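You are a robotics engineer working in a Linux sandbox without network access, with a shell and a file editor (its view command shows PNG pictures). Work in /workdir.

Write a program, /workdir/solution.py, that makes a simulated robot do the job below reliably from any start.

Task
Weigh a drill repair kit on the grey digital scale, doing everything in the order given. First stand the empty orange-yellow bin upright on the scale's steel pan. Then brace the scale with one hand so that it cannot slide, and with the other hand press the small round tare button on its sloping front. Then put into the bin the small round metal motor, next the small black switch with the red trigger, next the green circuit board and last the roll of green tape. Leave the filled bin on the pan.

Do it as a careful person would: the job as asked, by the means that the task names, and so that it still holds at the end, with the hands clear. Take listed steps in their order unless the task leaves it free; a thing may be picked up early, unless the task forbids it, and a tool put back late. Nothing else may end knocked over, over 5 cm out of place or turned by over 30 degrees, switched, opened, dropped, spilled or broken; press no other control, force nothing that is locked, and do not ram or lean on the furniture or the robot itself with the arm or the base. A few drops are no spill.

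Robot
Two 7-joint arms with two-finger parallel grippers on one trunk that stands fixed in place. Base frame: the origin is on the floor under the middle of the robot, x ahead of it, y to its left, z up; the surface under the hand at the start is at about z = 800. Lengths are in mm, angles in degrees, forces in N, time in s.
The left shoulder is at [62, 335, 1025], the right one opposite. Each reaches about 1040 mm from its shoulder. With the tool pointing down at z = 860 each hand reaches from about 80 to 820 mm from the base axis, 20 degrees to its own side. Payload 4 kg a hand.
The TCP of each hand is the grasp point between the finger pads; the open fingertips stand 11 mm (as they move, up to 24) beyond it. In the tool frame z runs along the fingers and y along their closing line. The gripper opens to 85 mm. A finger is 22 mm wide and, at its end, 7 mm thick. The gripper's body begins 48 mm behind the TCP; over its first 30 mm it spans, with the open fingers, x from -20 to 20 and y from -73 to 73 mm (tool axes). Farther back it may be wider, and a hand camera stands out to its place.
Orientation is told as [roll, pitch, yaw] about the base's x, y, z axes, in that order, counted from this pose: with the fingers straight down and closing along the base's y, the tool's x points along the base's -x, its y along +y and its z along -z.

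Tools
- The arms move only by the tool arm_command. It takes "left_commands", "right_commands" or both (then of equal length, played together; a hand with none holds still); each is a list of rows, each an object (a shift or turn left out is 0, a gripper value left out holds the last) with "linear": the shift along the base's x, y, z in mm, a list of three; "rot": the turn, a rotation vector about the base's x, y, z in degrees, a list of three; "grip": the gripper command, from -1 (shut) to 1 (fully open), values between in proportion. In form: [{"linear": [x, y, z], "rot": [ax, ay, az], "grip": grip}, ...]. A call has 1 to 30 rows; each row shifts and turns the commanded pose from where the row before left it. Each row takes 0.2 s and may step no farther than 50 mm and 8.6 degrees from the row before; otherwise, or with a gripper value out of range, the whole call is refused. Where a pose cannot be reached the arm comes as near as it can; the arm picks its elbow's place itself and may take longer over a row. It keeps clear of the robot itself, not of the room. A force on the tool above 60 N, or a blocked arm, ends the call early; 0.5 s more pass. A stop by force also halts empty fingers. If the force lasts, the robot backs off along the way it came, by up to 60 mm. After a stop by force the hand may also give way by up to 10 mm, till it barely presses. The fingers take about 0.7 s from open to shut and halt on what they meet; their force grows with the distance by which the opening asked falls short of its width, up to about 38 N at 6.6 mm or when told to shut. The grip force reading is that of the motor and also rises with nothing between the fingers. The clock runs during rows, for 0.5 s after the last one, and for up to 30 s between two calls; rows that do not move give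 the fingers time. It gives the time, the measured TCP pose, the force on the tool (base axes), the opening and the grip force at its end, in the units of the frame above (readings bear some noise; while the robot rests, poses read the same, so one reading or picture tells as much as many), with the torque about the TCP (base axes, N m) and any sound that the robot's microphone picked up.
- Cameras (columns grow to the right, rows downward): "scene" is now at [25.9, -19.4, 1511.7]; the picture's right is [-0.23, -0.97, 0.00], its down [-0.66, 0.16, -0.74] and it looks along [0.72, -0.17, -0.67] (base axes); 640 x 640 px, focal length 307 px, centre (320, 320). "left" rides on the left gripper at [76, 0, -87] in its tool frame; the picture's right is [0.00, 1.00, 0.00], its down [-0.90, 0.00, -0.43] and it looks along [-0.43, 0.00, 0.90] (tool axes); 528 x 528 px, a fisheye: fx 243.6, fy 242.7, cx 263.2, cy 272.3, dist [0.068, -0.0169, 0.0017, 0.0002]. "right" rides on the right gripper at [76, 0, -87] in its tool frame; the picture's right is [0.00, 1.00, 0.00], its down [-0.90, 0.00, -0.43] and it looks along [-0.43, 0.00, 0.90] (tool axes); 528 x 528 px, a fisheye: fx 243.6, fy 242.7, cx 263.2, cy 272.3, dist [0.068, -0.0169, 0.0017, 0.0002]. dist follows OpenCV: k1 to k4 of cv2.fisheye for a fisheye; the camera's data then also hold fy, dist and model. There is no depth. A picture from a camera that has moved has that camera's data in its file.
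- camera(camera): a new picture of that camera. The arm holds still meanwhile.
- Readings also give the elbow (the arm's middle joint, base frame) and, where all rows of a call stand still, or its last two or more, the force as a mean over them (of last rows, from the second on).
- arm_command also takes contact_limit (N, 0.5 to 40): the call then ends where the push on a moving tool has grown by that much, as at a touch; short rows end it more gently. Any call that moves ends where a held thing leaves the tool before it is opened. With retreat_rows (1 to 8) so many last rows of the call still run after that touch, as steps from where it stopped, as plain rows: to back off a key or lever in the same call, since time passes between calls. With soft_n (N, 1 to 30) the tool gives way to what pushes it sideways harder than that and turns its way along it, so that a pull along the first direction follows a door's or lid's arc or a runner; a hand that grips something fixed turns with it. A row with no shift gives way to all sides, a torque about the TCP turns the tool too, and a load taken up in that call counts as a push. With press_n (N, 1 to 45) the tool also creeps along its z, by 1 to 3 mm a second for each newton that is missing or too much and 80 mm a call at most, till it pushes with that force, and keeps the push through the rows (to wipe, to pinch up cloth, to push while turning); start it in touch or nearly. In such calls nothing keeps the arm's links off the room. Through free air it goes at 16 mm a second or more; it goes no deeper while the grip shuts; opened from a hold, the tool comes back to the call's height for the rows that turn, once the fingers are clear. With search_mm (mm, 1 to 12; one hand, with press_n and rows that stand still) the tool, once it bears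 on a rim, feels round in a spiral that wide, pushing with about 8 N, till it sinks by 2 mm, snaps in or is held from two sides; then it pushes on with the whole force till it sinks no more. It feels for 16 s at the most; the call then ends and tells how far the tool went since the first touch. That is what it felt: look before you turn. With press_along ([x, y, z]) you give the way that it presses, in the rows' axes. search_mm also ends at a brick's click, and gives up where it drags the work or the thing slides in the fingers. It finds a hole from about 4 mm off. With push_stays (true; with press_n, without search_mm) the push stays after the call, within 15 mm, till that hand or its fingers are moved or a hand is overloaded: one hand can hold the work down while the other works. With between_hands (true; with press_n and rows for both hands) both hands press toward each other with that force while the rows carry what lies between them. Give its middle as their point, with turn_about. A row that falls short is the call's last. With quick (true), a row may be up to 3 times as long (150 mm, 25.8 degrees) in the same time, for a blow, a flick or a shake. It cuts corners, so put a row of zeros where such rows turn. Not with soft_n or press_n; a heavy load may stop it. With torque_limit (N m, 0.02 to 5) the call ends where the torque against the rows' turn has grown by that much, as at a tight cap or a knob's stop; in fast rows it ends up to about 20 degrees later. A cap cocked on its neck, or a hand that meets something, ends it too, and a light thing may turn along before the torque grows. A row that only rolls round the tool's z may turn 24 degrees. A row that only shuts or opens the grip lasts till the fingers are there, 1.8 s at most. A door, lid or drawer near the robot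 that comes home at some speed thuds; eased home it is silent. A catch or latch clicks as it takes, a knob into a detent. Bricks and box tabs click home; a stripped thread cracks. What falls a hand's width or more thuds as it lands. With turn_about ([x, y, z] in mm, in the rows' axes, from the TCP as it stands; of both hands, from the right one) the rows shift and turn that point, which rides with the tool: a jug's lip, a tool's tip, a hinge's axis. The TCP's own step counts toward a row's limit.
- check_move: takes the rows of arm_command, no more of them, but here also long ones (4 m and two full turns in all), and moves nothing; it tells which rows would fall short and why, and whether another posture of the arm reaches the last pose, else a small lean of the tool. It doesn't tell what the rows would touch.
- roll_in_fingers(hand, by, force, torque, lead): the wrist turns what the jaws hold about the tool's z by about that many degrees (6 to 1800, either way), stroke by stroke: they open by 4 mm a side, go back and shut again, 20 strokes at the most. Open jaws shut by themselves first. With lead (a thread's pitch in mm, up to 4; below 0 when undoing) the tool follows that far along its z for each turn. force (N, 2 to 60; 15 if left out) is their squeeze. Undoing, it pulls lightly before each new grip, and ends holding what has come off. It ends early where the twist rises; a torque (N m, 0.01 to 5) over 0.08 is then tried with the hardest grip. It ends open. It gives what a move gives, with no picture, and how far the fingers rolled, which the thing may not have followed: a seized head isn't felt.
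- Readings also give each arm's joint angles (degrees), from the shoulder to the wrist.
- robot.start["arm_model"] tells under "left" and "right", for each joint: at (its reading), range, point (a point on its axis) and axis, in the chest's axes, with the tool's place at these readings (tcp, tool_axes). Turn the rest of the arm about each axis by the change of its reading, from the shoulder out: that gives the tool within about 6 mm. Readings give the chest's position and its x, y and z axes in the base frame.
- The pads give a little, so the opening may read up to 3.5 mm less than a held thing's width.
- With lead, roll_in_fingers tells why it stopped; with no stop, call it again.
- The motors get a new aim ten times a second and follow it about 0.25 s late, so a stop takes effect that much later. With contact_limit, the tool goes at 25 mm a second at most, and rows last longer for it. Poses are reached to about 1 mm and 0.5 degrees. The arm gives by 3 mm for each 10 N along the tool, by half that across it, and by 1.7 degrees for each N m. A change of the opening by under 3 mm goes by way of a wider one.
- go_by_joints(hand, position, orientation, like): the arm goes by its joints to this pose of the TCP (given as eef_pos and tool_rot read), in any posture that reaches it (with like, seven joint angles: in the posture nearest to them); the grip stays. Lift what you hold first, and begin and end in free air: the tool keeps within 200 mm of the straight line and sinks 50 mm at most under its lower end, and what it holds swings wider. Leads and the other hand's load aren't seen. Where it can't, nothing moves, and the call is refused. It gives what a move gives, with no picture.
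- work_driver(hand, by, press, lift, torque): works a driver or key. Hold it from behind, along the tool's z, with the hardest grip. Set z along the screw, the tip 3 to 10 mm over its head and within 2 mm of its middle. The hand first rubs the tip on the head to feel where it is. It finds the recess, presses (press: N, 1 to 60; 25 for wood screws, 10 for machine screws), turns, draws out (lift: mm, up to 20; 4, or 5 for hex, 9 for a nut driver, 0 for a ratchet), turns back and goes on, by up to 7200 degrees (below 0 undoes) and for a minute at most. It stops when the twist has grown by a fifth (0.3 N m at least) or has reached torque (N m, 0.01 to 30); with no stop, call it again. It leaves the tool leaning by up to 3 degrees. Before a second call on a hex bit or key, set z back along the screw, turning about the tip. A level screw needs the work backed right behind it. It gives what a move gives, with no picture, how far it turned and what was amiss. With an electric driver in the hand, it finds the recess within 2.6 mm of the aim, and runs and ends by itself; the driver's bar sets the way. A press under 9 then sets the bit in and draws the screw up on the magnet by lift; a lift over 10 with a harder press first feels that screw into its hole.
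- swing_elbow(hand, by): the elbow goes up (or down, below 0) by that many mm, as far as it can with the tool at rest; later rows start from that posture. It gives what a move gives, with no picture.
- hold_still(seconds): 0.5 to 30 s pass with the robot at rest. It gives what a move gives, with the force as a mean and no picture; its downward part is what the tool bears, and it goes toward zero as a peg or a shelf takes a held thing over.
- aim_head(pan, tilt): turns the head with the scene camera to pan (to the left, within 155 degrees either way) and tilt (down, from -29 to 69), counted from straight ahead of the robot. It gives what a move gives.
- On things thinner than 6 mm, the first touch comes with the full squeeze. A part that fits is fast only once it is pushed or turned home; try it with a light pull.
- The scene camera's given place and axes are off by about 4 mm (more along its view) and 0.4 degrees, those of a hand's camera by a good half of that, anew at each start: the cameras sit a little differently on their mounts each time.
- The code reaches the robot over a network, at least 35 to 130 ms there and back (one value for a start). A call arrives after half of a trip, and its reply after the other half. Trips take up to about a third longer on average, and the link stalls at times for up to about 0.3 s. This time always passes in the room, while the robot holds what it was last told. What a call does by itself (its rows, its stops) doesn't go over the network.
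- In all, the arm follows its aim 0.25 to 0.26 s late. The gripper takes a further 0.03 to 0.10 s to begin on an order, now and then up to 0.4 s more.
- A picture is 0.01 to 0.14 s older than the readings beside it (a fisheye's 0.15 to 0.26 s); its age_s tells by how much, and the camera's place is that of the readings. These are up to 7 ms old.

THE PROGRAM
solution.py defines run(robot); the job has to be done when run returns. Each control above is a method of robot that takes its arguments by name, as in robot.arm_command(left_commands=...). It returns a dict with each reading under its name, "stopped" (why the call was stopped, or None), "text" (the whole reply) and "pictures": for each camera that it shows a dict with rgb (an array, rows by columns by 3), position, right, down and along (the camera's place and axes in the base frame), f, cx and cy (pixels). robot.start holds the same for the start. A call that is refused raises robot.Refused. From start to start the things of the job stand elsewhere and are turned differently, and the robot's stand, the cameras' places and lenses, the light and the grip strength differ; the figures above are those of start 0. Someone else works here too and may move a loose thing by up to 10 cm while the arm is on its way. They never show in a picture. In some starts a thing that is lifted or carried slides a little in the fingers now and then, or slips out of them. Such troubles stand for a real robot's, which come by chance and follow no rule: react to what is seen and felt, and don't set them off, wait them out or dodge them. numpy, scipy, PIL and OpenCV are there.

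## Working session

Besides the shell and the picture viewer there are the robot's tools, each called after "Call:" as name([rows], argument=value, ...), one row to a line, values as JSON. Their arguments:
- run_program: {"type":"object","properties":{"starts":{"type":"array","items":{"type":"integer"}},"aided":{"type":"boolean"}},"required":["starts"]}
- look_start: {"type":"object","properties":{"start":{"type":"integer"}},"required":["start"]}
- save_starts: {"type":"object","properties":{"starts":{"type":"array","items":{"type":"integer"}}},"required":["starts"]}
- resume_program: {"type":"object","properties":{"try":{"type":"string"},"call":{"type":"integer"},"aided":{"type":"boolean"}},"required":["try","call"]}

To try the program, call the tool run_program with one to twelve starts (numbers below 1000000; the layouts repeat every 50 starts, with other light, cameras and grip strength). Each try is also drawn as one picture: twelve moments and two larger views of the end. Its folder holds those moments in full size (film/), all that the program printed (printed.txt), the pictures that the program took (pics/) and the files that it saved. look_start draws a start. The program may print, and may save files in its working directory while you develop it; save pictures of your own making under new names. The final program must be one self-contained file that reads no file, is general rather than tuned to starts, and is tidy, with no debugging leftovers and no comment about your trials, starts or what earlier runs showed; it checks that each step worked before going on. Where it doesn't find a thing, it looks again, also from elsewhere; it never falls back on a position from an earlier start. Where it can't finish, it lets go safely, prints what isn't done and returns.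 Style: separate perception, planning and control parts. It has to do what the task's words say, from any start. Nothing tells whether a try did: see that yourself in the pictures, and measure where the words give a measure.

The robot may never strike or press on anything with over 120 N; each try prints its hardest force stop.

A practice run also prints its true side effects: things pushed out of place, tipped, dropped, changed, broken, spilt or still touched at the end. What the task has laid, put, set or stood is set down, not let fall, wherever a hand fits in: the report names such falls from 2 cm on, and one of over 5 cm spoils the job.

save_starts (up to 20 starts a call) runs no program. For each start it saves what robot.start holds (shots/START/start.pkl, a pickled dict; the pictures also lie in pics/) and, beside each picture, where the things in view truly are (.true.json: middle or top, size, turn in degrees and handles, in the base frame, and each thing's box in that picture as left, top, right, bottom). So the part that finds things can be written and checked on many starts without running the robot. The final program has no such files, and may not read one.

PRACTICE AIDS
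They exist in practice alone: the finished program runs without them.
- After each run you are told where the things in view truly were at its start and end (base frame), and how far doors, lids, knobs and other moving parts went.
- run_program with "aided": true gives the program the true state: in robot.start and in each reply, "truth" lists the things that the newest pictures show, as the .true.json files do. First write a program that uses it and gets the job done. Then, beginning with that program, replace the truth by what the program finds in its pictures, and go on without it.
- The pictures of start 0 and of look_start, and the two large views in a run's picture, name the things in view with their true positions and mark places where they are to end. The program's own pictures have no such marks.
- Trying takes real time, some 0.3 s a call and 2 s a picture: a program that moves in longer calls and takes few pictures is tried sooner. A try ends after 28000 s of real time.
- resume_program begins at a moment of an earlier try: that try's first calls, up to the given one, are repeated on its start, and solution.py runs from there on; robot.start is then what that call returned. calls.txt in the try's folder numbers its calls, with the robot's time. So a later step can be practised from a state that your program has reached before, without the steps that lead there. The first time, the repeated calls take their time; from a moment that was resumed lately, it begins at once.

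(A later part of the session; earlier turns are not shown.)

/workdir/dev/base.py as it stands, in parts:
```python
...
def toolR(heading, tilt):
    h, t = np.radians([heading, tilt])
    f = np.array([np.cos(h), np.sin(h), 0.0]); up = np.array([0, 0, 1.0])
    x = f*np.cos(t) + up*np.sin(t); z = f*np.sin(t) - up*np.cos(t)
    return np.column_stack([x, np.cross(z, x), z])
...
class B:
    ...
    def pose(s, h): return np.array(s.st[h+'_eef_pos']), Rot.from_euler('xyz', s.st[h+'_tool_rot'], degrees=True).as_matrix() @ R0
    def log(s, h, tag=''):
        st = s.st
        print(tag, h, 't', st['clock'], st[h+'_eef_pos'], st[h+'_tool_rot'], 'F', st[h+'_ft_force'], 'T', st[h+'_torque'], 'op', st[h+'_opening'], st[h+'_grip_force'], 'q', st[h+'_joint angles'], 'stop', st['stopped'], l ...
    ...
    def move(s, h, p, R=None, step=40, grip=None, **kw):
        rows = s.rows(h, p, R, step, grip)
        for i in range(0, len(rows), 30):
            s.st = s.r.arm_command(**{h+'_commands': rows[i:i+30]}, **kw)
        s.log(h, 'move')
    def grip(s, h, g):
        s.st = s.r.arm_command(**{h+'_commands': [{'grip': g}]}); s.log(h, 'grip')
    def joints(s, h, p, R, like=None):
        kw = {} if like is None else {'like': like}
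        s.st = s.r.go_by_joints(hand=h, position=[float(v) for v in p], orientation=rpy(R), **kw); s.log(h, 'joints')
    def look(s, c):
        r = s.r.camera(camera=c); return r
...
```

View /workdir/dev/m0.png

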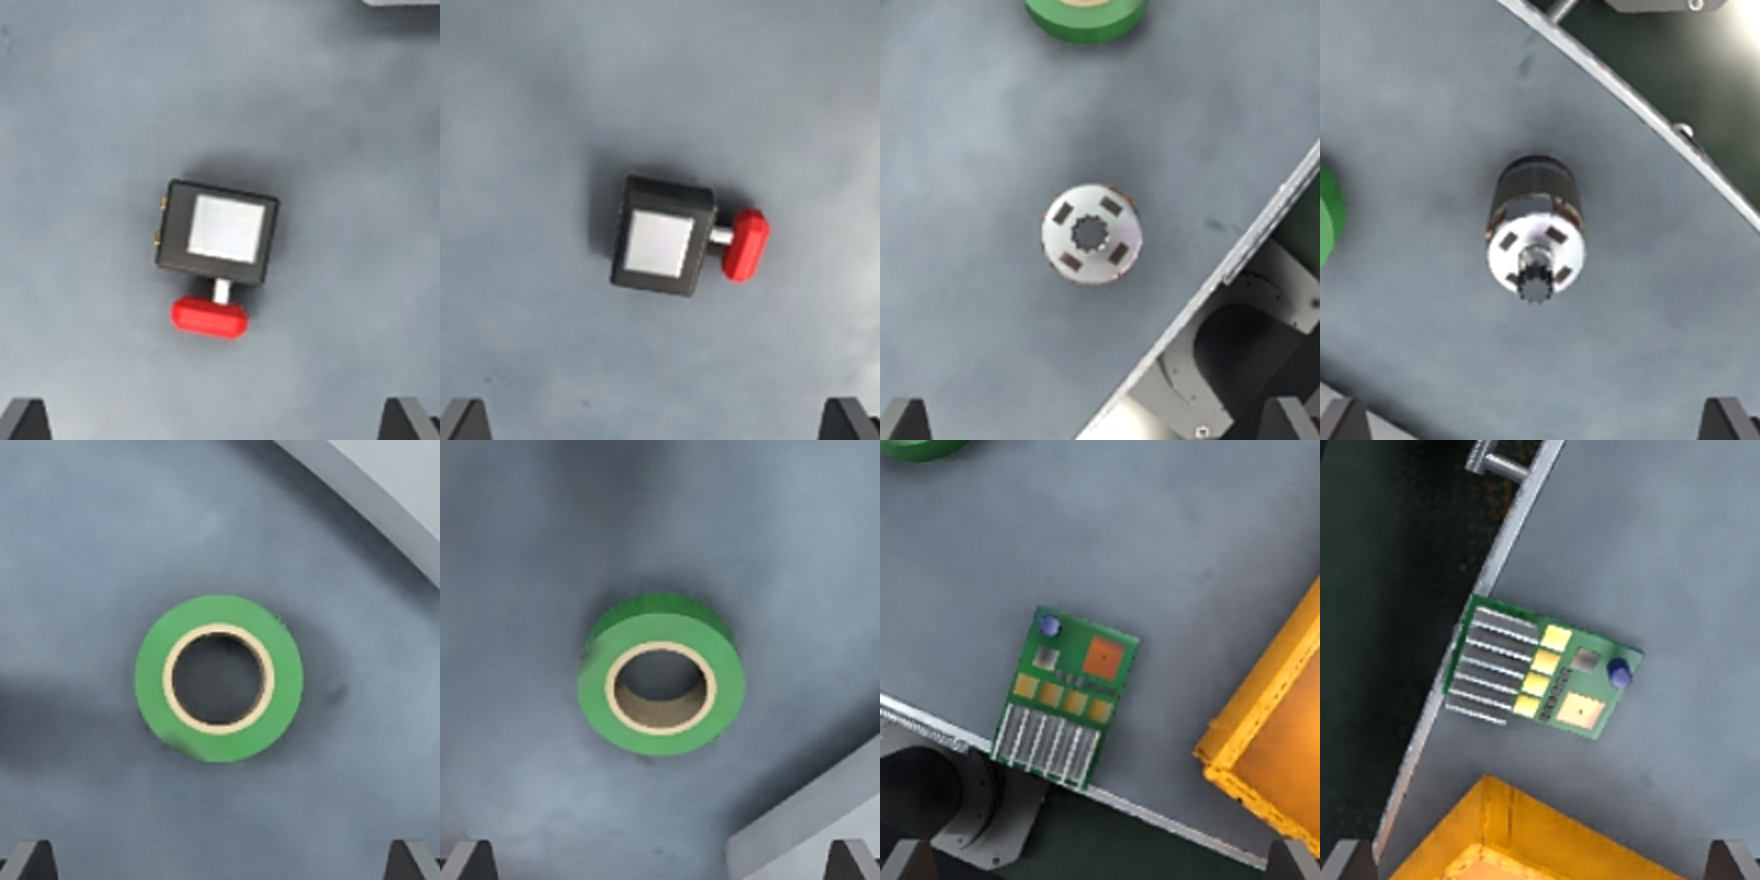

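View /workdir/dev/m1.png

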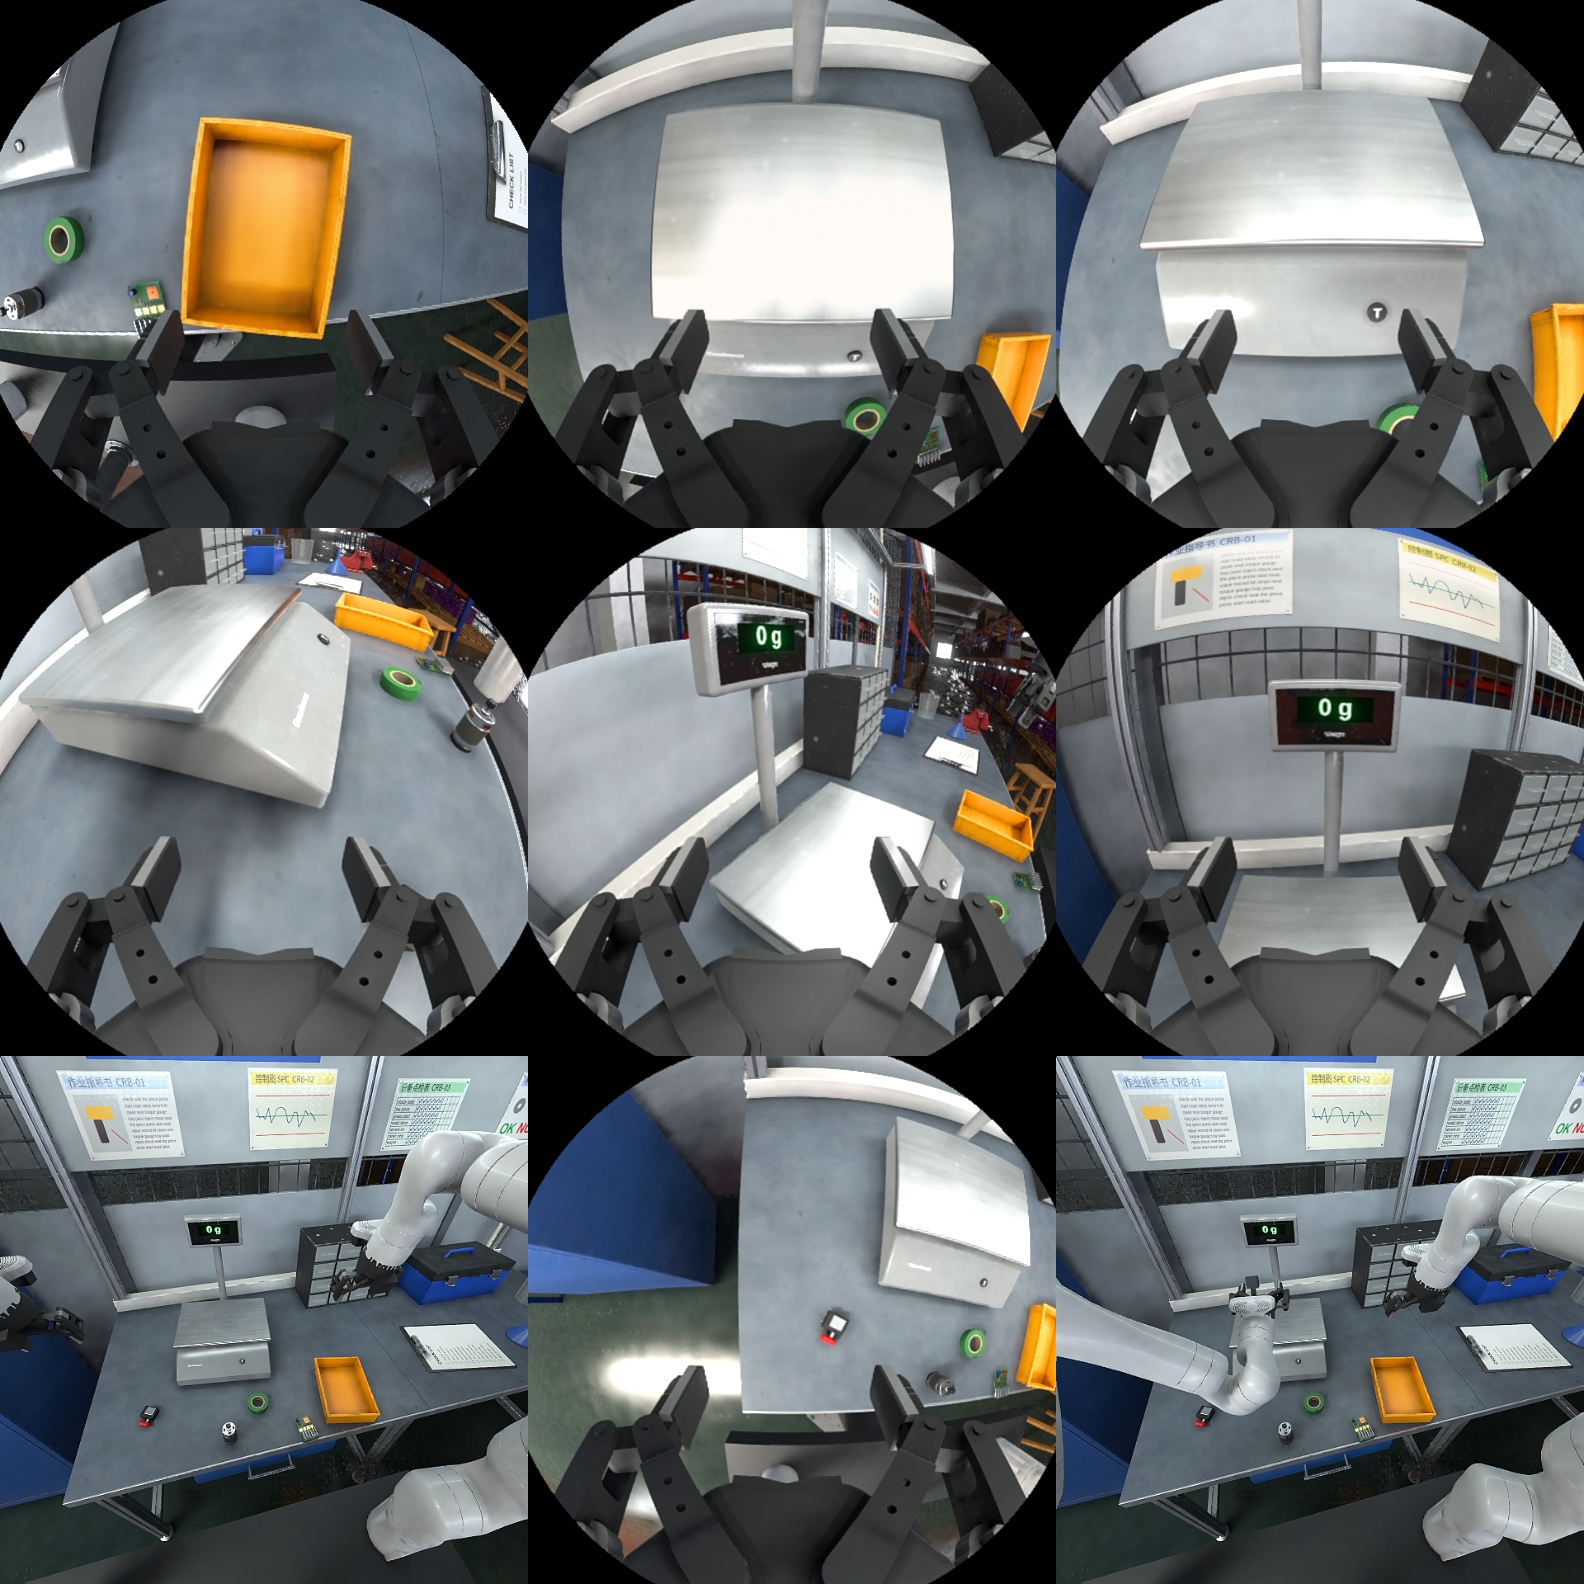

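```bash
cd /workdir; cat > dev/geo.py <<'E'
import numpy as np, cv2, json
def load(path):
    d=json.load(open(path+'.json')); d={k:(np.array(v) if isinstance(v,list) else v) for k,v in d.items()}
    d['rgb']=cv2.imread(path+'.png')[...,::-1].copy(); return d
def project(p,P):
    Q=(np.asarray(P,float)-p['position'])@np.array([p['right'],p['down'],p['along']]).T
    if 'dist' in p:
        r=np.hypot(Q[...,0],Q[...,1])+1e-9; th=np.arctan2(r,Q[...,2]); k=p['dist']; t2=th*th
        s=th*(1+t2*(k[0]+t2*(k[1]+t2*(k[2]+t2*k[3]))))/r
        return np.stack([p['f']*Q[...,0]*s+p['cx'],p['fy']*Q[...,1]*s+p['cy']],-1)
    return np.stack([p['f']*Q[...,0]/Q[...,2]+p['cx'],p['f']*Q[...,1]/Q[...,2]+p['cy']],-1)
def plane(p,o,u,v,ur,vr,res):
    U,V=np.meshgrid(np.arange(ur[0],ur[1],res),np.arange(vr[0],vr[1],res))
    P=np.array(o)+U[...,None]*np.array(u)+V[...,None]*np.array(v)
    m=project(p,P).astype(np.float32)
    im=cv2.remap(p['rgb'],m[...,0],m[...,1],cv2.INTER_CUBIC)[...,::-1].copy()
    return im
def grid(im,ur,vr,res,step):
    for a in range(int(np.ceil(ur[0]/step)*step),ur[1],step):
        x=int(round((a-ur[0])/res)); im[::3,x]=(255,0,255); cv2.putText(im,str(a),(x+1,10),0,0.35,(0,255,255),1)
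    for a in range(int(np.ceil(vr[0]/step)*step),vr[1],step):
        y=int(round((a-vr[0])/res)); im[y,::3]=(255,0,255); cv2.putText(im,str(a),(0,y-1),0,0.35,(0,255,255),1)
    return im
E
cd dev; python3 - <<'E'
from geo import *
D='/workdir/runs/004_start0/pics/'
a=np.radians(-7); f=np.array([np.cos(a),np.sin(a),0]); l=np.array([-f[1],f[0],0]); up=np.array([0,0,1.]); c=np.array([712,-36,0.])
ims=[]
p=load(D+'049_left'); ims.append(grid(plane(p,c+l*142,-f,-up,(-180,240),(-930,-780),0.4),(-180,240),(-930,-780),0.4,20))
p=load(D+'055_left'); ims.append(grid(plane(p,c+f*120,-l,-up,(-210,210),(-1240,-1080),0.4),(-210,210),(-1240,-1080),0.4,20))
p=load(D+'045_left'); n=f*np.cos(np.radians(31))+up*np.sin(np.radians(31)); ims.append(grid(plane(p,c-f*164+up*864,-l,-n,(-210,210),(-90,80),0.4),(-210,210),(-90,80),0.4,20))
cv2.imwrite('m0.png',np.vstack(ims))
ims=[]
def top(n,c,yaw,z,r=50,res=.22):
    a=np.radians(yaw); f=np.array([np.cos(a),np.sin(a),0]); l=np.array([-f[1],f[0],0])
    return grid(plane(load(D+n),[c[0],c[1],z],f,-l,(-r,r),(-r,r),res),(-r,r),(-r,r),res,10 if r<60 else 20)
ims=[top('011_left',(459,219),153,818),top('018_left',(336,-3),72,857),top('024_right',(415,-97),0,819),top('031_right',(311,-214),5,802),top('033_right',(311,-214),5,802),top('037_right',(396,-364),-12,850,110,.484)]
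cv2.imwrite('m1.png',np.vstack([np.hstack(ims[:3]),np.hstack(ims[3:])]))
E
```

```text
(no output)
```

View /workdir/dev/m0.png

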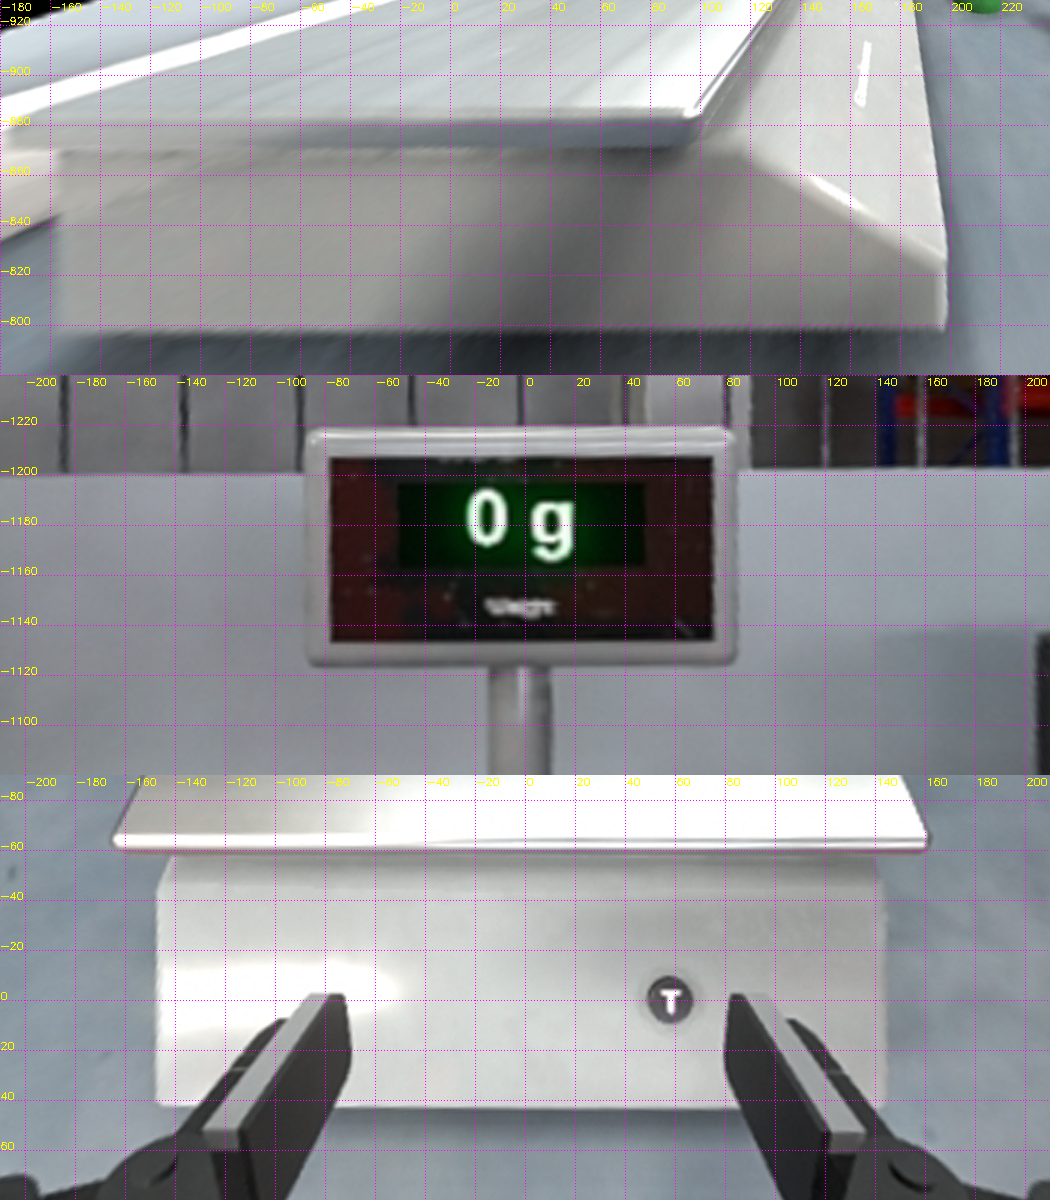

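View /workdir/dev/m1.png

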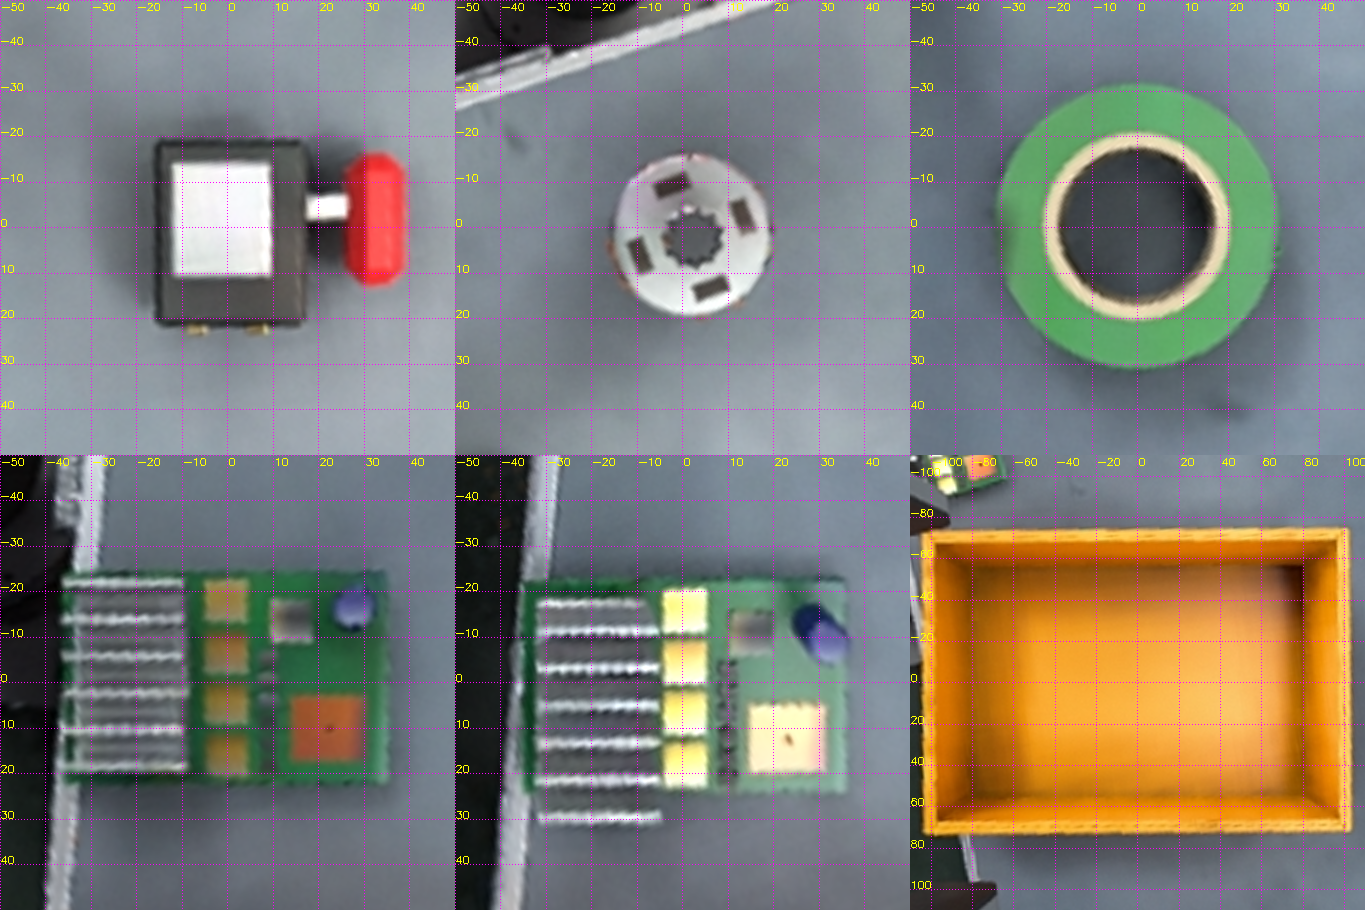

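```bash
cd /workdir/dev; python3 - <<'E'
from geo import *
D='/workdir/runs/004_start0/pics/'
a=np.radians(-7); f=np.array([np.cos(a),np.sin(a),0]); l=np.array([-f[1],f[0],0]); up=np.array([0,0,1.]); c=np.array([712,-36,0.])
ims=[]
for n in ('043_left','045_left'):
    p=load(D+n); ims.append(grid(plane(p,c+up*905,-l,-f,(-190,190),(-170,220),0.5),(-190,190),(-170,220),0.5,20))
cv2.imwrite('m0.png',np.hstack(ims))
E
cd /workdir; cat dev/base.py > solution.py; cat >> solution.py <<'E'
def run(robot):
    b = B(robot)
    def hold(h,t=1.0):
        b.st = robot.hold_still(seconds=t); b.log(h,'hold')
    def tr(n):
        r=b.look('scene'); print([t for t in r['truth'] if any(k in t['name'] for k in n)])
    b.joints('left', [400, 330, 1100], toolR(0, 20), [0, 10, 0, 80, 0, 80, 0])
    b.joints('right', [400, -350, 1100], toolR(0, 20), [0, 10, 0, 80, 0, 80, 0])
    def fr(yaw):
        a=np.radians(yaw); return np.array([np.cos(a),np.sin(a),0]), np.array([-np.sin(a),np.cos(a),0])
    up=np.array([0,0,1.])
    f,l=fr(-12); g=np.array([396,-364,840.])-l*68
    R=toolR(-12,25)
    b.move('right', g+up*80, R, grip=-0.2); hold('right')
    b.move('right', g, R, step=15)
    b.grip('right',-1); b.look('right')
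    b.move('right', g+up*40, R, step=10); hold('right'); tr(['bin']); b.look('right')
    b.move('right', g+up*150, R)
    f,l=fr(-7); c=np.array([712,-36,0.]); R=toolR(-7,25)
    g=c-l*68+up*945
    b.move('right', g+up*45, R); hold('right'); tr(['bin']); b.look('right')
    b.move('right', g+up*12, R, step=15)
    b.move('right', g-up*15, R, step=3, contact_limit=4); print(b.st['text'][:300]); hold('right'); tr(['bin'])
    b.grip('right',-0.3)
    b.move('right', g+up*60, R); tr(['bin'])
    b.move('right', c-f*240-l*200+up*1000, toolR(20,30), grip=-1); tr(['bin'])
    # brace
    R=toolR(-7-25,20); s=c-f*170+l*110+up*858
    b.move('left', s+up*120-f*30, R, grip=-1)
    b.move('left', s-R[:,2]*24+up*15, R); b.look('left')
    b.move('left', s-R[:,2]*24-up*15, R, step=3, contact_limit=4); print(b.st['text'][:300]); hold('left')
    b.st=robot.arm_command(left_commands=[{}]*10, press_n=15, press_along=[0,0,-1], push_stays=True); b.log('left','press'); print(b.st['text'][:300]); hold('left'); tr(['scale'])
    R=toolR(-7+15,31); s=c-f*165-l*60+up*866; z=R[:,2]
    b.move('right', s-z*(24+60), R); b.look('right')
    b.move('right', s-z*(24+10), R)
    for i in range(3):
        b.move('right', s-z*(24-12), R, step=2, contact_limit=3); print(b.st['text'][:300]); hold('right'); b.log('left'); tr(['scale'])
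    b.move('right', s-z*(24+60), R); print(b.st['text'][:300]); tr(['scale'])
    b.move('left', b.pose('left')[0]+up*80); tr(['scale'])
E
```

```text
(no output)
```

Call:
run_program(starts=[0], aided=true)

```text
start 0: the program ran to its end; ended at 72 s after 49 calls; force stops 0; side effects: none; picture: runs/005_start0/film.png
truly, at the start (base frame, mm): parts bin middle [396.0, -364.0, 825.0], turned -12.0 degrees; counting scale pan top [712.0, -36.0, 905.0], turned -97.0 degrees; counting scale middle [692.0, -33.0, 1010.0], turned -97.0 degrees; counting scale tare button middle [542.0, -74.0, 864.0], slid to -0.0 (shut 0.0, open 2.0); drill motor middle [336.0, -3.0, 828.0], turned 72.0 degrees; trigger switch middle [459.0, 219.0, 809.0], turned 153.0 degrees; controller board middle [311.0, -214.0, 809.0], turned 5.0 degrees; insulating tape middle [415.0, -97.0, 809.0], turned 81.0 degrees; motor pinion middle [336.0, -3.0, 872.0], slid to 0.0 (shut 0.0, open 6.0); switch trigger middle [428.0, 231.0, 809.0], slid to -0.0 (shut 0.0, open 7.0)
truly, at the end (base frame, mm): parts bin middle [711.0, -35.0, 930.0], turned -7.0 degrees; counting scale pan top [712.0, -36.0, 905.0], turned -97.0 degrees; counting scale middle [692.0, -33.0, 1010.0], turned -97.0 degrees; counting scale tare button middle [542.0, -74.0, 864.0], slid to -0.0 (shut 0.0, open 2.0); drill motor middle [336.0, -3.0, 828.0], turned 72.0 degrees; trigger switch middle [459.0, 219.0, 809.0], turned 153.0 degrees; controller board middle [311.0, -214.0, 809.0], turned 5.0 degrees; insulating tape middle [415.0, -97.0, 809.0], turned 81.0 degrees; motor pinion middle [336.0, -3.0, 872.0], slid to 0.0 (shut 0.0, open 6.0); switch trigger middle [428.0, 231.0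, 809.0], slid to -0.0 (shut 0.0, open 7.0); crib counter first drawer middle [438.0, -100.0, 696.0], slid to 0.0 (shut 0.0, open 320.0)
truly, parts that move: counting scale tare button slides from 0 (shut) to 2 (open) mm: -0 at the start, -0 to 1.8 on the way, -0 at the end; motor pinion slides from 0 (shut) to 6 (open) mm: 0 at the start, 0 to 0 on the way, 0 at the end; switch trigger slides from 0 (shut) to 7 (open) mm: -0 at the start, -0 to -0 on the way, -0 at the end; crib counter first drawer slides from 0 (shut) to 320 (open) mm: 0 at the start, 0 to 0 on the way, 0 at the end; second left small parts cabinet drawer slides from 0 (shut) to 125 (open) mm: 0 at the start, 0 to 0 on the way, 0 at the end; top left small parts cabinet drawer slides from 0 (shut) to 125 (open) mm: 0 at the start, 0 to 0 on the way, 0 at the end; third left small parts cabinet drawer slides from 0 (shut) to 125 (open) mm: 0 at the start, 0 to 0 on the way, 0 at the end; bottom left small parts cabinet drawer slides from 0 (shut) to 125 (open) mm: 0 at the start, 0 to 0 on the way, 0 at the end
 pressing with: 15
left_torque: [-0.03, -0.16, -0.01]
left_opening: 0.1
left_grip_force: 28.3
left_joint angles: [6.7, 32.2, -24.5, 103.8, 23.3, 27.0, -12.6]
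left_elbow: [283.0
hold right t 69.5 [529.4, -77.3, 884.5] [0.1, 30.9, -171.9] F [-1.8, 1.8, 1.7] T [-0.01, -0.01, -0.01] op 0.1 30.5 q [-3.5, 44.4, -61.9, 113.0, 88.0, 53.1, -99.2] stop None []
 left t 69.5 [549.9, 97.2, 882.7] [0.2, 20.9, 148.2] F [-4.8, 3.7, 13.7] T [-0.04, -0.23, 0.04] op 0.1 28.6 q [6.7, 32.3, -24.5, 103.8, 23.3, 27.0, -12.6] stop None []
[{'name': 'counting scale pan', 'top': [712.0, -36.0, 905.0], 'size': [296.0, 220.0], 'yaw': -97.0}, {'name': 'counting scale', 'centre': [692.0, -33.0, 1010.0], 'size': [320.0, 360.0, 420.0], 'yaw': -97.0, 'tilt': 0, 'foot_top_z': [800.0, 1220.0]}, {'name': 'counting scale tare button', 'centre': [543.0, -75.0, 863.0], 'handles': [[542.0, -74.0, 864.0]], 'moves': 'slides', 'axis': [0.51, -0.07, -0.86], 'now': 1.8, 'shut_open': [0.0, 2.0]}]
move right t 70.6 [498.0, -81.8, 937.1] [0.0, 31.3, -171.9] F [0.5, -0.3, 0.1] T [0.0, -0.01, 0.05] op 0.1 31.1 q [-7.0, 36.3, -67.7, 114.4, 78.4, 53.9, -94.6] stop None []
clock: 70.6
left_eef_pos: [549.9, 97.2, 882.8]
left_tool_rot: [0.2, 20.9, 148.2]
left_ft_force: [-4.5, 2.8, 13.5]
left_still pressing with: 15
left_torque: [-0.01, -0.15, 0.04]
left_opening: 0.1
left_grip_force: 28.9
left_joint angles: [6.6, 32.2, -24.5, 103.8, 23.2, 27.1, -12.6]
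left_elbow: [283.0,
[{'name': 'counting scale pan', 'top': [712.0, -36.0, 905.0], 'size': [296.0, 220.0], 'yaw': -97.0}, {'name': 'counting scale', 'centre': [692.0, -33.0, 1010.0], 'size': [320.0, 360.0, 420.0], 'yaw': -97.0, 'tilt': 0, 'foot_top_z': [800.0, 1220.0]}, {'name': 'counting scale tare button', 'centre': [542.0, -74.0, 864.0], 'handles': [[541.0, -74.0, 866.0]], 'moves': 'slides', 'axis': [0.51, -0.07, -0.86], 'now': -0.0, 'shut_open': [0.0, 2.0]}]
move left t 71.7 [550.5, 97.9, 952.4] [0.4, 20.1, 147.9] F [-0.1, 0.3, 0.1] T [-0.02, -0.01, 0.0] op 0.1 28.5 q [2.6, 27.3, -30.0, 97.1, 17.8, 39.7, -7.0] stop None []
[{'name': 'counting scale pan', 'top': [712.0, -36.0, 905.0], 'size': [296.0, 220.0], 'yaw': -97.0}, {'name': 'counting scale', 'centre': [692.0, -33.0, 1010.0], 'size': [320.0, 360.0, 420.0], 'yaw': -97.0, 'tilt': 0, 'foot_top_z': [800.0, 1220.0]}, {'name': 'counting scale tare button', 'centre': [542.0, -74.0, 864.0], 'handles': [[541.0, -74.0, 866.0]], 'moves': 'slides', 'axis': [0.51, -0.07, -0.86], 'now': -0.0, 'shut_open': [0.0, 2.0]}]
```

View /workdir/dev/m0.png

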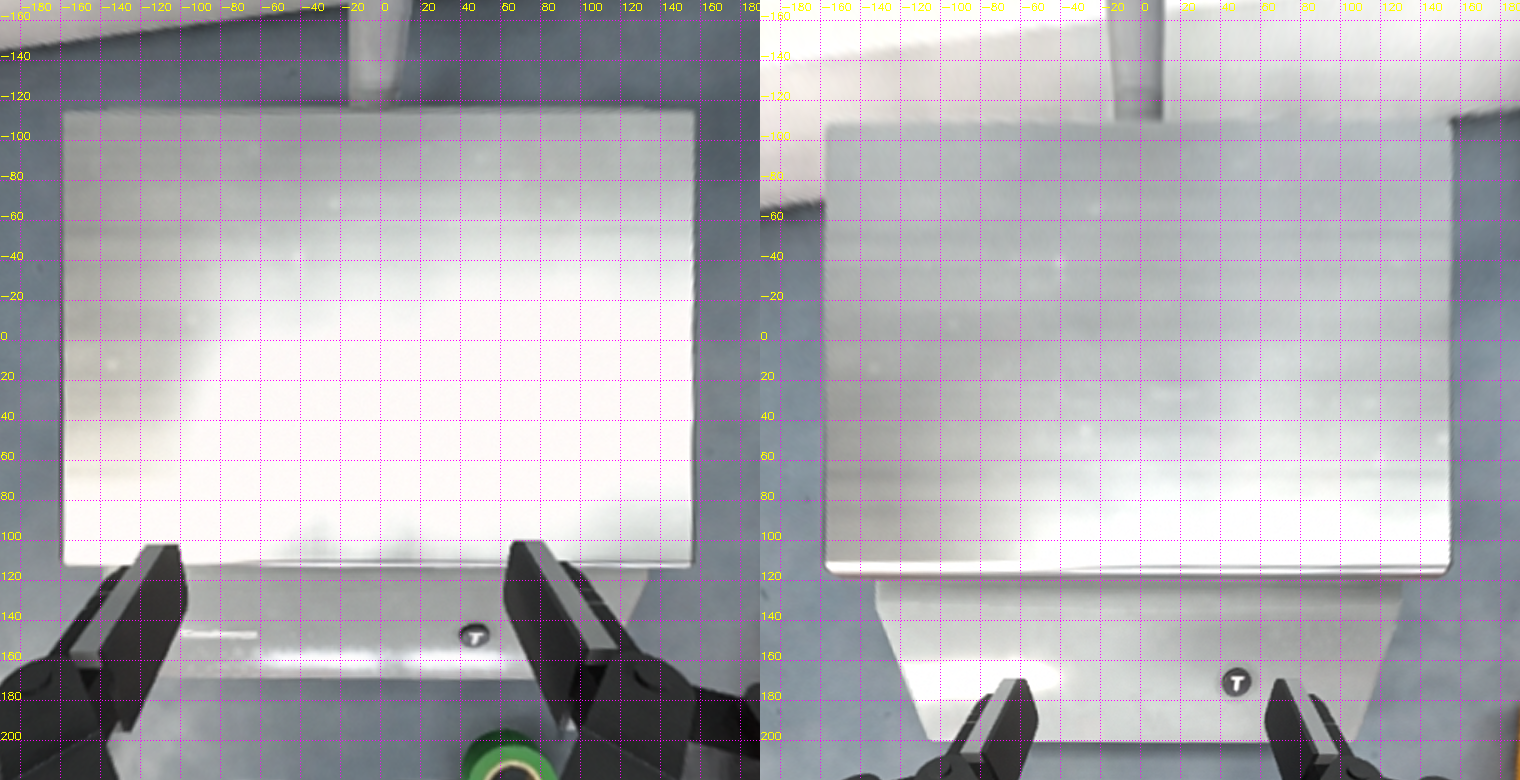

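```bash
cd /workdir/runs/005_start0; grep -E "^(move|hold|grip| left|joints)|sound|heard|parts bin|stopped" printed.txt | sed -e 's/ q \[[^]]*\]//' | cut -c1-230; ls pics/*scene.png | tr '\n' ' '; python3 - <<'E'
import cv2,numpy as np,glob
fs=sorted(glob.glob('pics/*scene.png'))
ims=[cv2.resize(cv2.imread(f)[185:235,222:302],None,fx=3,fy=3,interpolation=cv2.INTER_CUBIC) for f in fs]
ims+=[ims[0]*0]*(-len(ims)%6)
a=np.vstack([np.hstack(ims[i:i+6]) for i in range(0,len(ims),6)])
hs=sorted(glob.glob('pics/*right.png'))
b=np.hstack([cv2.resize(cv2.imread(f),(480,480)) for f in (hs[2],hs[4],fs[-3])])
cv2.imwrite('/workdir/dev/m0.png',np.vstack([a,b]))
E
```

```text
joints left t 7.7 [400.0, 329.5, 1100.1] [-0.3, 19.9, 179.8] F [0.9, 0.4, 0.3] T [-0.01, 0.0, 0.01] op 85.0 0.0 stop None []
joints right t 15.1 [400.3, -349.7, 1099.9] [0.0, 19.9, -179.9] F [-0.2, 0.0, 0.3] T [-0.01, 0.01, -0.02] op 85.3 0.1 stop None []
move right t 16.6 [381.2, -431.0, 919.8] [-0.2, 24.9, 167.8] F [-0.1, 0.3, 0.4] T [-0.01, -0.04, -0.02] op 34.1 0.0 stop None []
hold right t 18.4 [381.2, -430.9, 919.7] [-0.1, 24.9, 167.8] F [0.0, 0.2, -0.5] T [0.0, -0.01, 0.02] op 34.1 0.1 stop None []
move right t 25.2 [383.6, -430.9, 848.6] [0.1, 24.7, 168.1] F [0.8, 0.3, 0.0] T [0.0, 0.04, -0.01] op 34.1 0.0 stop None []
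grip right t 26.4 [383.6, -431.0, 848.5] [0.1, 24.8, 168.1] F [0.1, 0.6, -0.3] T [0.03, 0.03, -0.01] op 2.9 32.9 stop None []
move right t 27.8 [381.8, -430.7, 879.7] [0.3, 24.8, 168.1] F [0.3, 0.7, -1.2] T [-0.11, 0.02, 0.0] op 2.9 33.0 stop None []
hold right t 29.4 [381.8, -430.9, 879.3] [-0.1, 24.8, 168.0] F [-0.8, -0.3, -0.3] T [-0.08, 0.02, 0.0] op 2.9 34.0 stop None []
[{'name': 'parts bin', 'centre': [394.0, -364.0, 856.0], 'size': [200.0, 140.0, 50.0], 'yaw': -12.0, 'tilt': 0, 'foot_top_z': [831.0, 881.0]}]
move right t 30.7 [383.1, -430.7, 989.4] [0.0, 24.9, 168.1] F [0.3, -0.2, -0.7] T [-0.08, 0.07, -0.03] op 2.9 33.6 stop None []
move right t 34.4 [702.7, -104.2, 990.4] [-0.1, 25.3, 173.0] F [-0.7, 0.1, -2.0] T [-0.09, 0.02, 0.01] op 2.9 33.1 stop None []
hold right t 36.0 [702.6, -104.1, 990.3] [-0.1, 25.3, 173.0] F [-0.6, -0.6, -2.0] T [-0.07, 0.01, 0.02] op 2.9 32.9 stop None []
[{'name': 'parts bin', 'centre': [710.0, -36.0, 967.0], 'size': [200.0, 140.0, 50.0], 'yaw': -7.0, 'tilt': 1, 'foot_top_z': [941.0, 993.0]}, {'name': 'second left small parts cabinet drawer', 'centre': [885.0, -455.0, 975.0], 'han
move right t 37.4 [703.3, -103.1, 957.9] [0.1, 24.8, 173.1] F [0.2, -0.4, -1.5] T [-0.1, 0.01, 0.02] op 2.9 33.2 stop None []
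move right t 38.8 [704.2, -103.1, 953.2] [-0.1, 24.8, 173.0] F [0.5, 0.7, 0.4] T [0.04, -0.06, -0.03] op 2.9 33.2 stop stopped in row 4 (right hand): the force on the tool changed by as much as was asked; the commanded pose now li
hold right t 40.4 [704.1, -103.1, 953.2] [-0.1, 24.9, 173.0] F [-0.5, 1.0, -0.1] T [0.04, -0.2, -0.02] op 2.9 33.5 stop None []
[{'name': 'parts bin', 'centre': [711.0, -35.0, 930.0], 'size': [200.0, 140.0, 50.0], 'yaw': -7.0, 'tilt': 0, 'foot_top_z': [905.0, 955.0]}, {'name': 'second left small parts cabinet drawer', 'centre': [885.0, -455.0, 975.0], 'han
grip right t 42.4 [704.3, -102.2, 952.3] [0.0, 24.8, 173.0] F [-0.1, -0.1, -0.3] T [-0.01, 0.01, -0.01] op 30.0 0.0 stop None []
move right t 43.4 [703.3, -103.8, 1005.3] [0.0, 25.2, 173.0] F [-1.1, 0.5, -0.6] T [-0.03, -0.01, 0.01] op 30.0 0.0 stop None []
[{'name': 'parts bin', 'centre': [711.0, -35.0, 930.0], 'size': [200.0, 140.0, 50.0], 'yaw': -7.0, 'tilt': 0, 'foot_top_z': [905.0, 955.0]}, {'name': 'second left small parts cabinet drawer', 'centre': [885.0, -455.0, 975.0], 'han
move right t 45.6 [449.2, -206.1, 999.5] [0.1, 30.3, -160.0] F [-1.1, 0.0, 0.2] T [0.03, 0.01, -0.02] op 0.1 30.4 stop None []
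[{'name': 'parts bin', 'centre': [711.0, -35.0, 930.0], 'size': [200.0, 140.0, 50.0], 'yaw': -7.0, 'tilt': 0, 'foot_top_z': [905.0, 955.0]}]
move left t 48.6 [526.3, 100.4, 978.9] [-0.1, 20.0, 148.1] F [-0.5, 0.0, -0.5] T [-0.01, 0.0, 0.05] op 0.1 28.7 stop None []
move left t 49.8 [550.0, 96.1, 895.1] [-0.1, 19.9, 148.0] F [0.6, 0.2, 0.3] T [0.01, -0.05, 0.01] op 0.1 28.7 stop None []
move left t 51.6 [550.1, 97.0, 883.4] [-0.1, 20.0, 148.1] F [-0.9, -0.1, 0.2] T [-0.05, 0.01, -0.03] op 0.1 28.2 stop stopped in row 6 (left hand): the force on the tool changed by as much as was asked; the commanded pose now lies
hold left t 53.2 [550.1, 97.1, 883.4] [0.4, 20.1, 148.2] F [-1.0, -0.3, -0.6] T [-0.03, 0.0, 0.02] op 0.1 28.1 stop None []
hold left t 57.3 [550.0, 97.1, 882.9] [0.2, 20.9, 148.2] F [-5.7, 3.2, 14.3] T [-0.02, -0.17, 0.09] op 0.1 28.3 stop None []
move right t 58.8 [498.9, -80.4, 937.8] [0.2, 30.7, -171.6] F [0.1, 0.3, 0.6] T [-0.01, 0.01, -0.05] op 0.1 30.8 stop None []
move right t 60.0 [522.4, -78.3, 894.7] [-0.4, 31.1, -172.2] F [-0.3, 0.1, 0.3] T [-0.01, 0.0, -0.03] op 0.1 30.4 stop None []
move right t 62.5 [528.9, -77.1, 885.0] [-0.4, 31.1, -172.1] F [-1.2, 1.1, 1.5] T [0.01, 0.06, -0.01] op 0.1 30.3 stop stopped in row 10 (right hand): the force on the tool changed by as much as was asked; the commanded pose now l
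hold right t 64.0 [529.0, -77.2, 884.8] [-0.4, 31.1, -172.2] F [-1.9, 1.3, 1.4] T [0.04, -0.01, -0.03] op 0.1 30.6 stop None []
 left t 64.0 [550.0, 97.1, 882.9] [0.2, 20.9, 148.2] F [-5.5, 3.8, 14.6] T [-0.05, -0.17, 0.02] op 0.1 28.1 stop None []
move right t 65.2 [529.1, -77.1, 884.9] [0.2, 31.0, -172.4] F [-0.5, 0.4, 0.8] T [-0.01, 0.02, 0.04] op 0.1 30.5 stop stopped in row 3 (right hand): the force on the tool changed by as much as was asked; the commanded pose now lie
hold right t 66.8 [529.2, -77.1, 884.8] [0.1, 30.9, -172.4] F [-0.6, 1.0, 1.2] T [0.02, 0.04, 0.03] op 0.1 30.3 stop None []
 left t 66.8 [550.0, 97.1, 882.9] [0.2, 20.9, 148.2] F [-5.8, 3.2, 14.7] T [-0.08, -0.15, 0.03] op 0.1 28.9 stop None []
move right t 68.0 [529.1, -77.1, 884.9] [0.2, 30.9, -172.4] F [-0.7, 0.3, 2.5] T [0.02, 0.03, -0.01] op 0.1 29.9 stop stopped in row 3 (right hand): the force on the tool changed by as much as was asked; the commanded pose now lie
hold right t 69.5 [529.4, -77.3, 884.5] [0.1, 30.9, -171.9] F [-1.8, 1.8, 1.7] T [-0.01, -0.01, -0.01] op 0.1 30.5 stop None []
 left t 69.5 [549.9, 97.2, 882.7] [0.2, 20.9, 148.2] F [-4.8, 3.7, 13.7] T [-0.04, -0.23, 0.04] op 0.1 28.6 stop None []
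move right t 70.6 [498.0, -81.8, 937.1] [0.0, 31.3, -171.9] F [0.5, -0.3, 0.1] T [0.0, -0.01, 0.05] op 0.1 31.1 stop None []
move left t 71.7 [550.5, 97.9, 952.4] [0.4, 20.1, 147.9] F [-0.1, 0.3, 0.1] T [-0.02, -0.01, 0.0] op 0.1 28.5 stop None []
pics/000_scene.png pics/013_scene.png pics/019_scene.png pics/024_scene.png pics/027_scene.png pics/029_scene.png pics/039_scene.png pics/046_scene.png pics/049_scene.png pics/052_scene.png pics/054_scene.png pics/056_scene.png 
```

View /workdir/dev/m0.png

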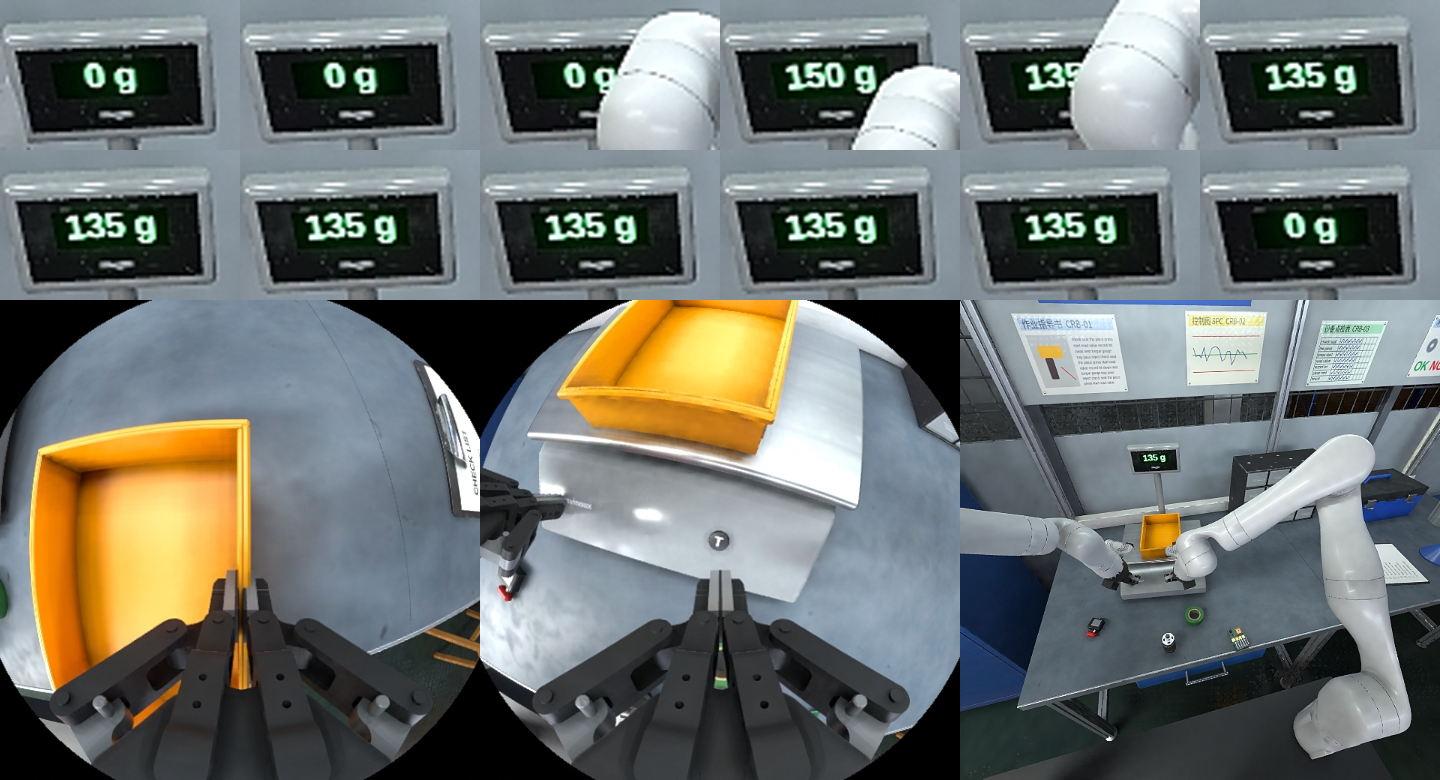

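```bash
cd /workdir; grep -m2 -o "stop stopped.*" runs/005_start0/printed.txt | cut -c1-400; cat dev/base.py > solution.py; cat >> solution.py <<'E'
def run(robot):
    b = B(robot)
    def hold(h,t=1.0):
        b.st = robot.hold_still(seconds=t); b.log(h,'hold')
    def tr(n):
        r=b.look('left'); print([{k:v for k,v in t.items() if k in('name','centre','yaw','tilt','now')} for t in r['truth'] if any(k in t['name'] for k in n)])
    def fr(yaw):
        a=np.radians(yaw); return np.array([np.cos(a),np.sin(a),0]), np.array([-np.sin(a),np.cos(a),0])
    up=np.array([0,0,1.])
    b.joints('left', [400, 330, 1100], toolR(0, 20), [0, 10, 0, 80, 0, 80, 0])
    b.joints('right', [400, -350, 1100], toolR(0, 20), [0, 10, 0, 80, 0, 80, 0])
    # gripper outline
    b.move('right', [430,-200,1000], toolR(90,0), grip=50/42.5-1)
    b.move('left', [430,10,1020], toolR(-90,75)); b.look('left'); b.log('right')
    b.grip('right',-1); b.look('left'); b.grip('right',50/42.5-1)
    b.move('right', [430,-200,1000], toolR(0,0)); b.look('left'); b.log('right')
    b.move('left', [450,250,1100], toolR(-20,20))
    b.joints('left', [400, 330, 1100], toolR(0, 20), [0, 10, 0, 80, 0, 80, 0])
    for h,name,c,hd,tl,w,z in (('left','motor',[336,-3],-50,20,38,30),('left','switch',[459,219],-27,20,42,3),('right','board',[311-17,-214-1.5],5,0,46,3),('right','tape',[415,-97],35,15,62,3)):
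        R=toolR(hd,tl); zz=R[:,2]; ext=11+13*np.sqrt(1-(w/85)**2)
        tip=np.array([*c,800+z+11*np.sin(np.radians(tl))]); g=tip-zz*ext
        if h=='right' and name=='board': b.move('left',[400,330,1100],toolR(0,20))
        b.move(h,g+up*120,R,grip=min(1,(w+20)/42.5-1)); b.move(h,g,R,step=20); b.grip(h,-1); b.look(h)
        b.move(h,g+up*30,R,step=15); hold(h,2); r=b.look(h); print([{k:v for k,v in t.items() if k in('name','centre','yaw','tilt','now')} for t in r['truth']])
        b.move(h,g-up*10,R,step=3,contact_limit=3); hold(h)
        b.grip(h,(w+8)/42.5-1); b.move(h,g+up*150,R)
E
```

```text
stop stopped in row 4 (right hand): the force on the tool changed by as much as was asked; the commanded pose now lies on the row's line, as far along as the tool got []
stop stopped in row 6 (left hand): the force on the tool changed by as much as was asked; the commanded pose now lies on the row's line, as far along as the tool got []
```

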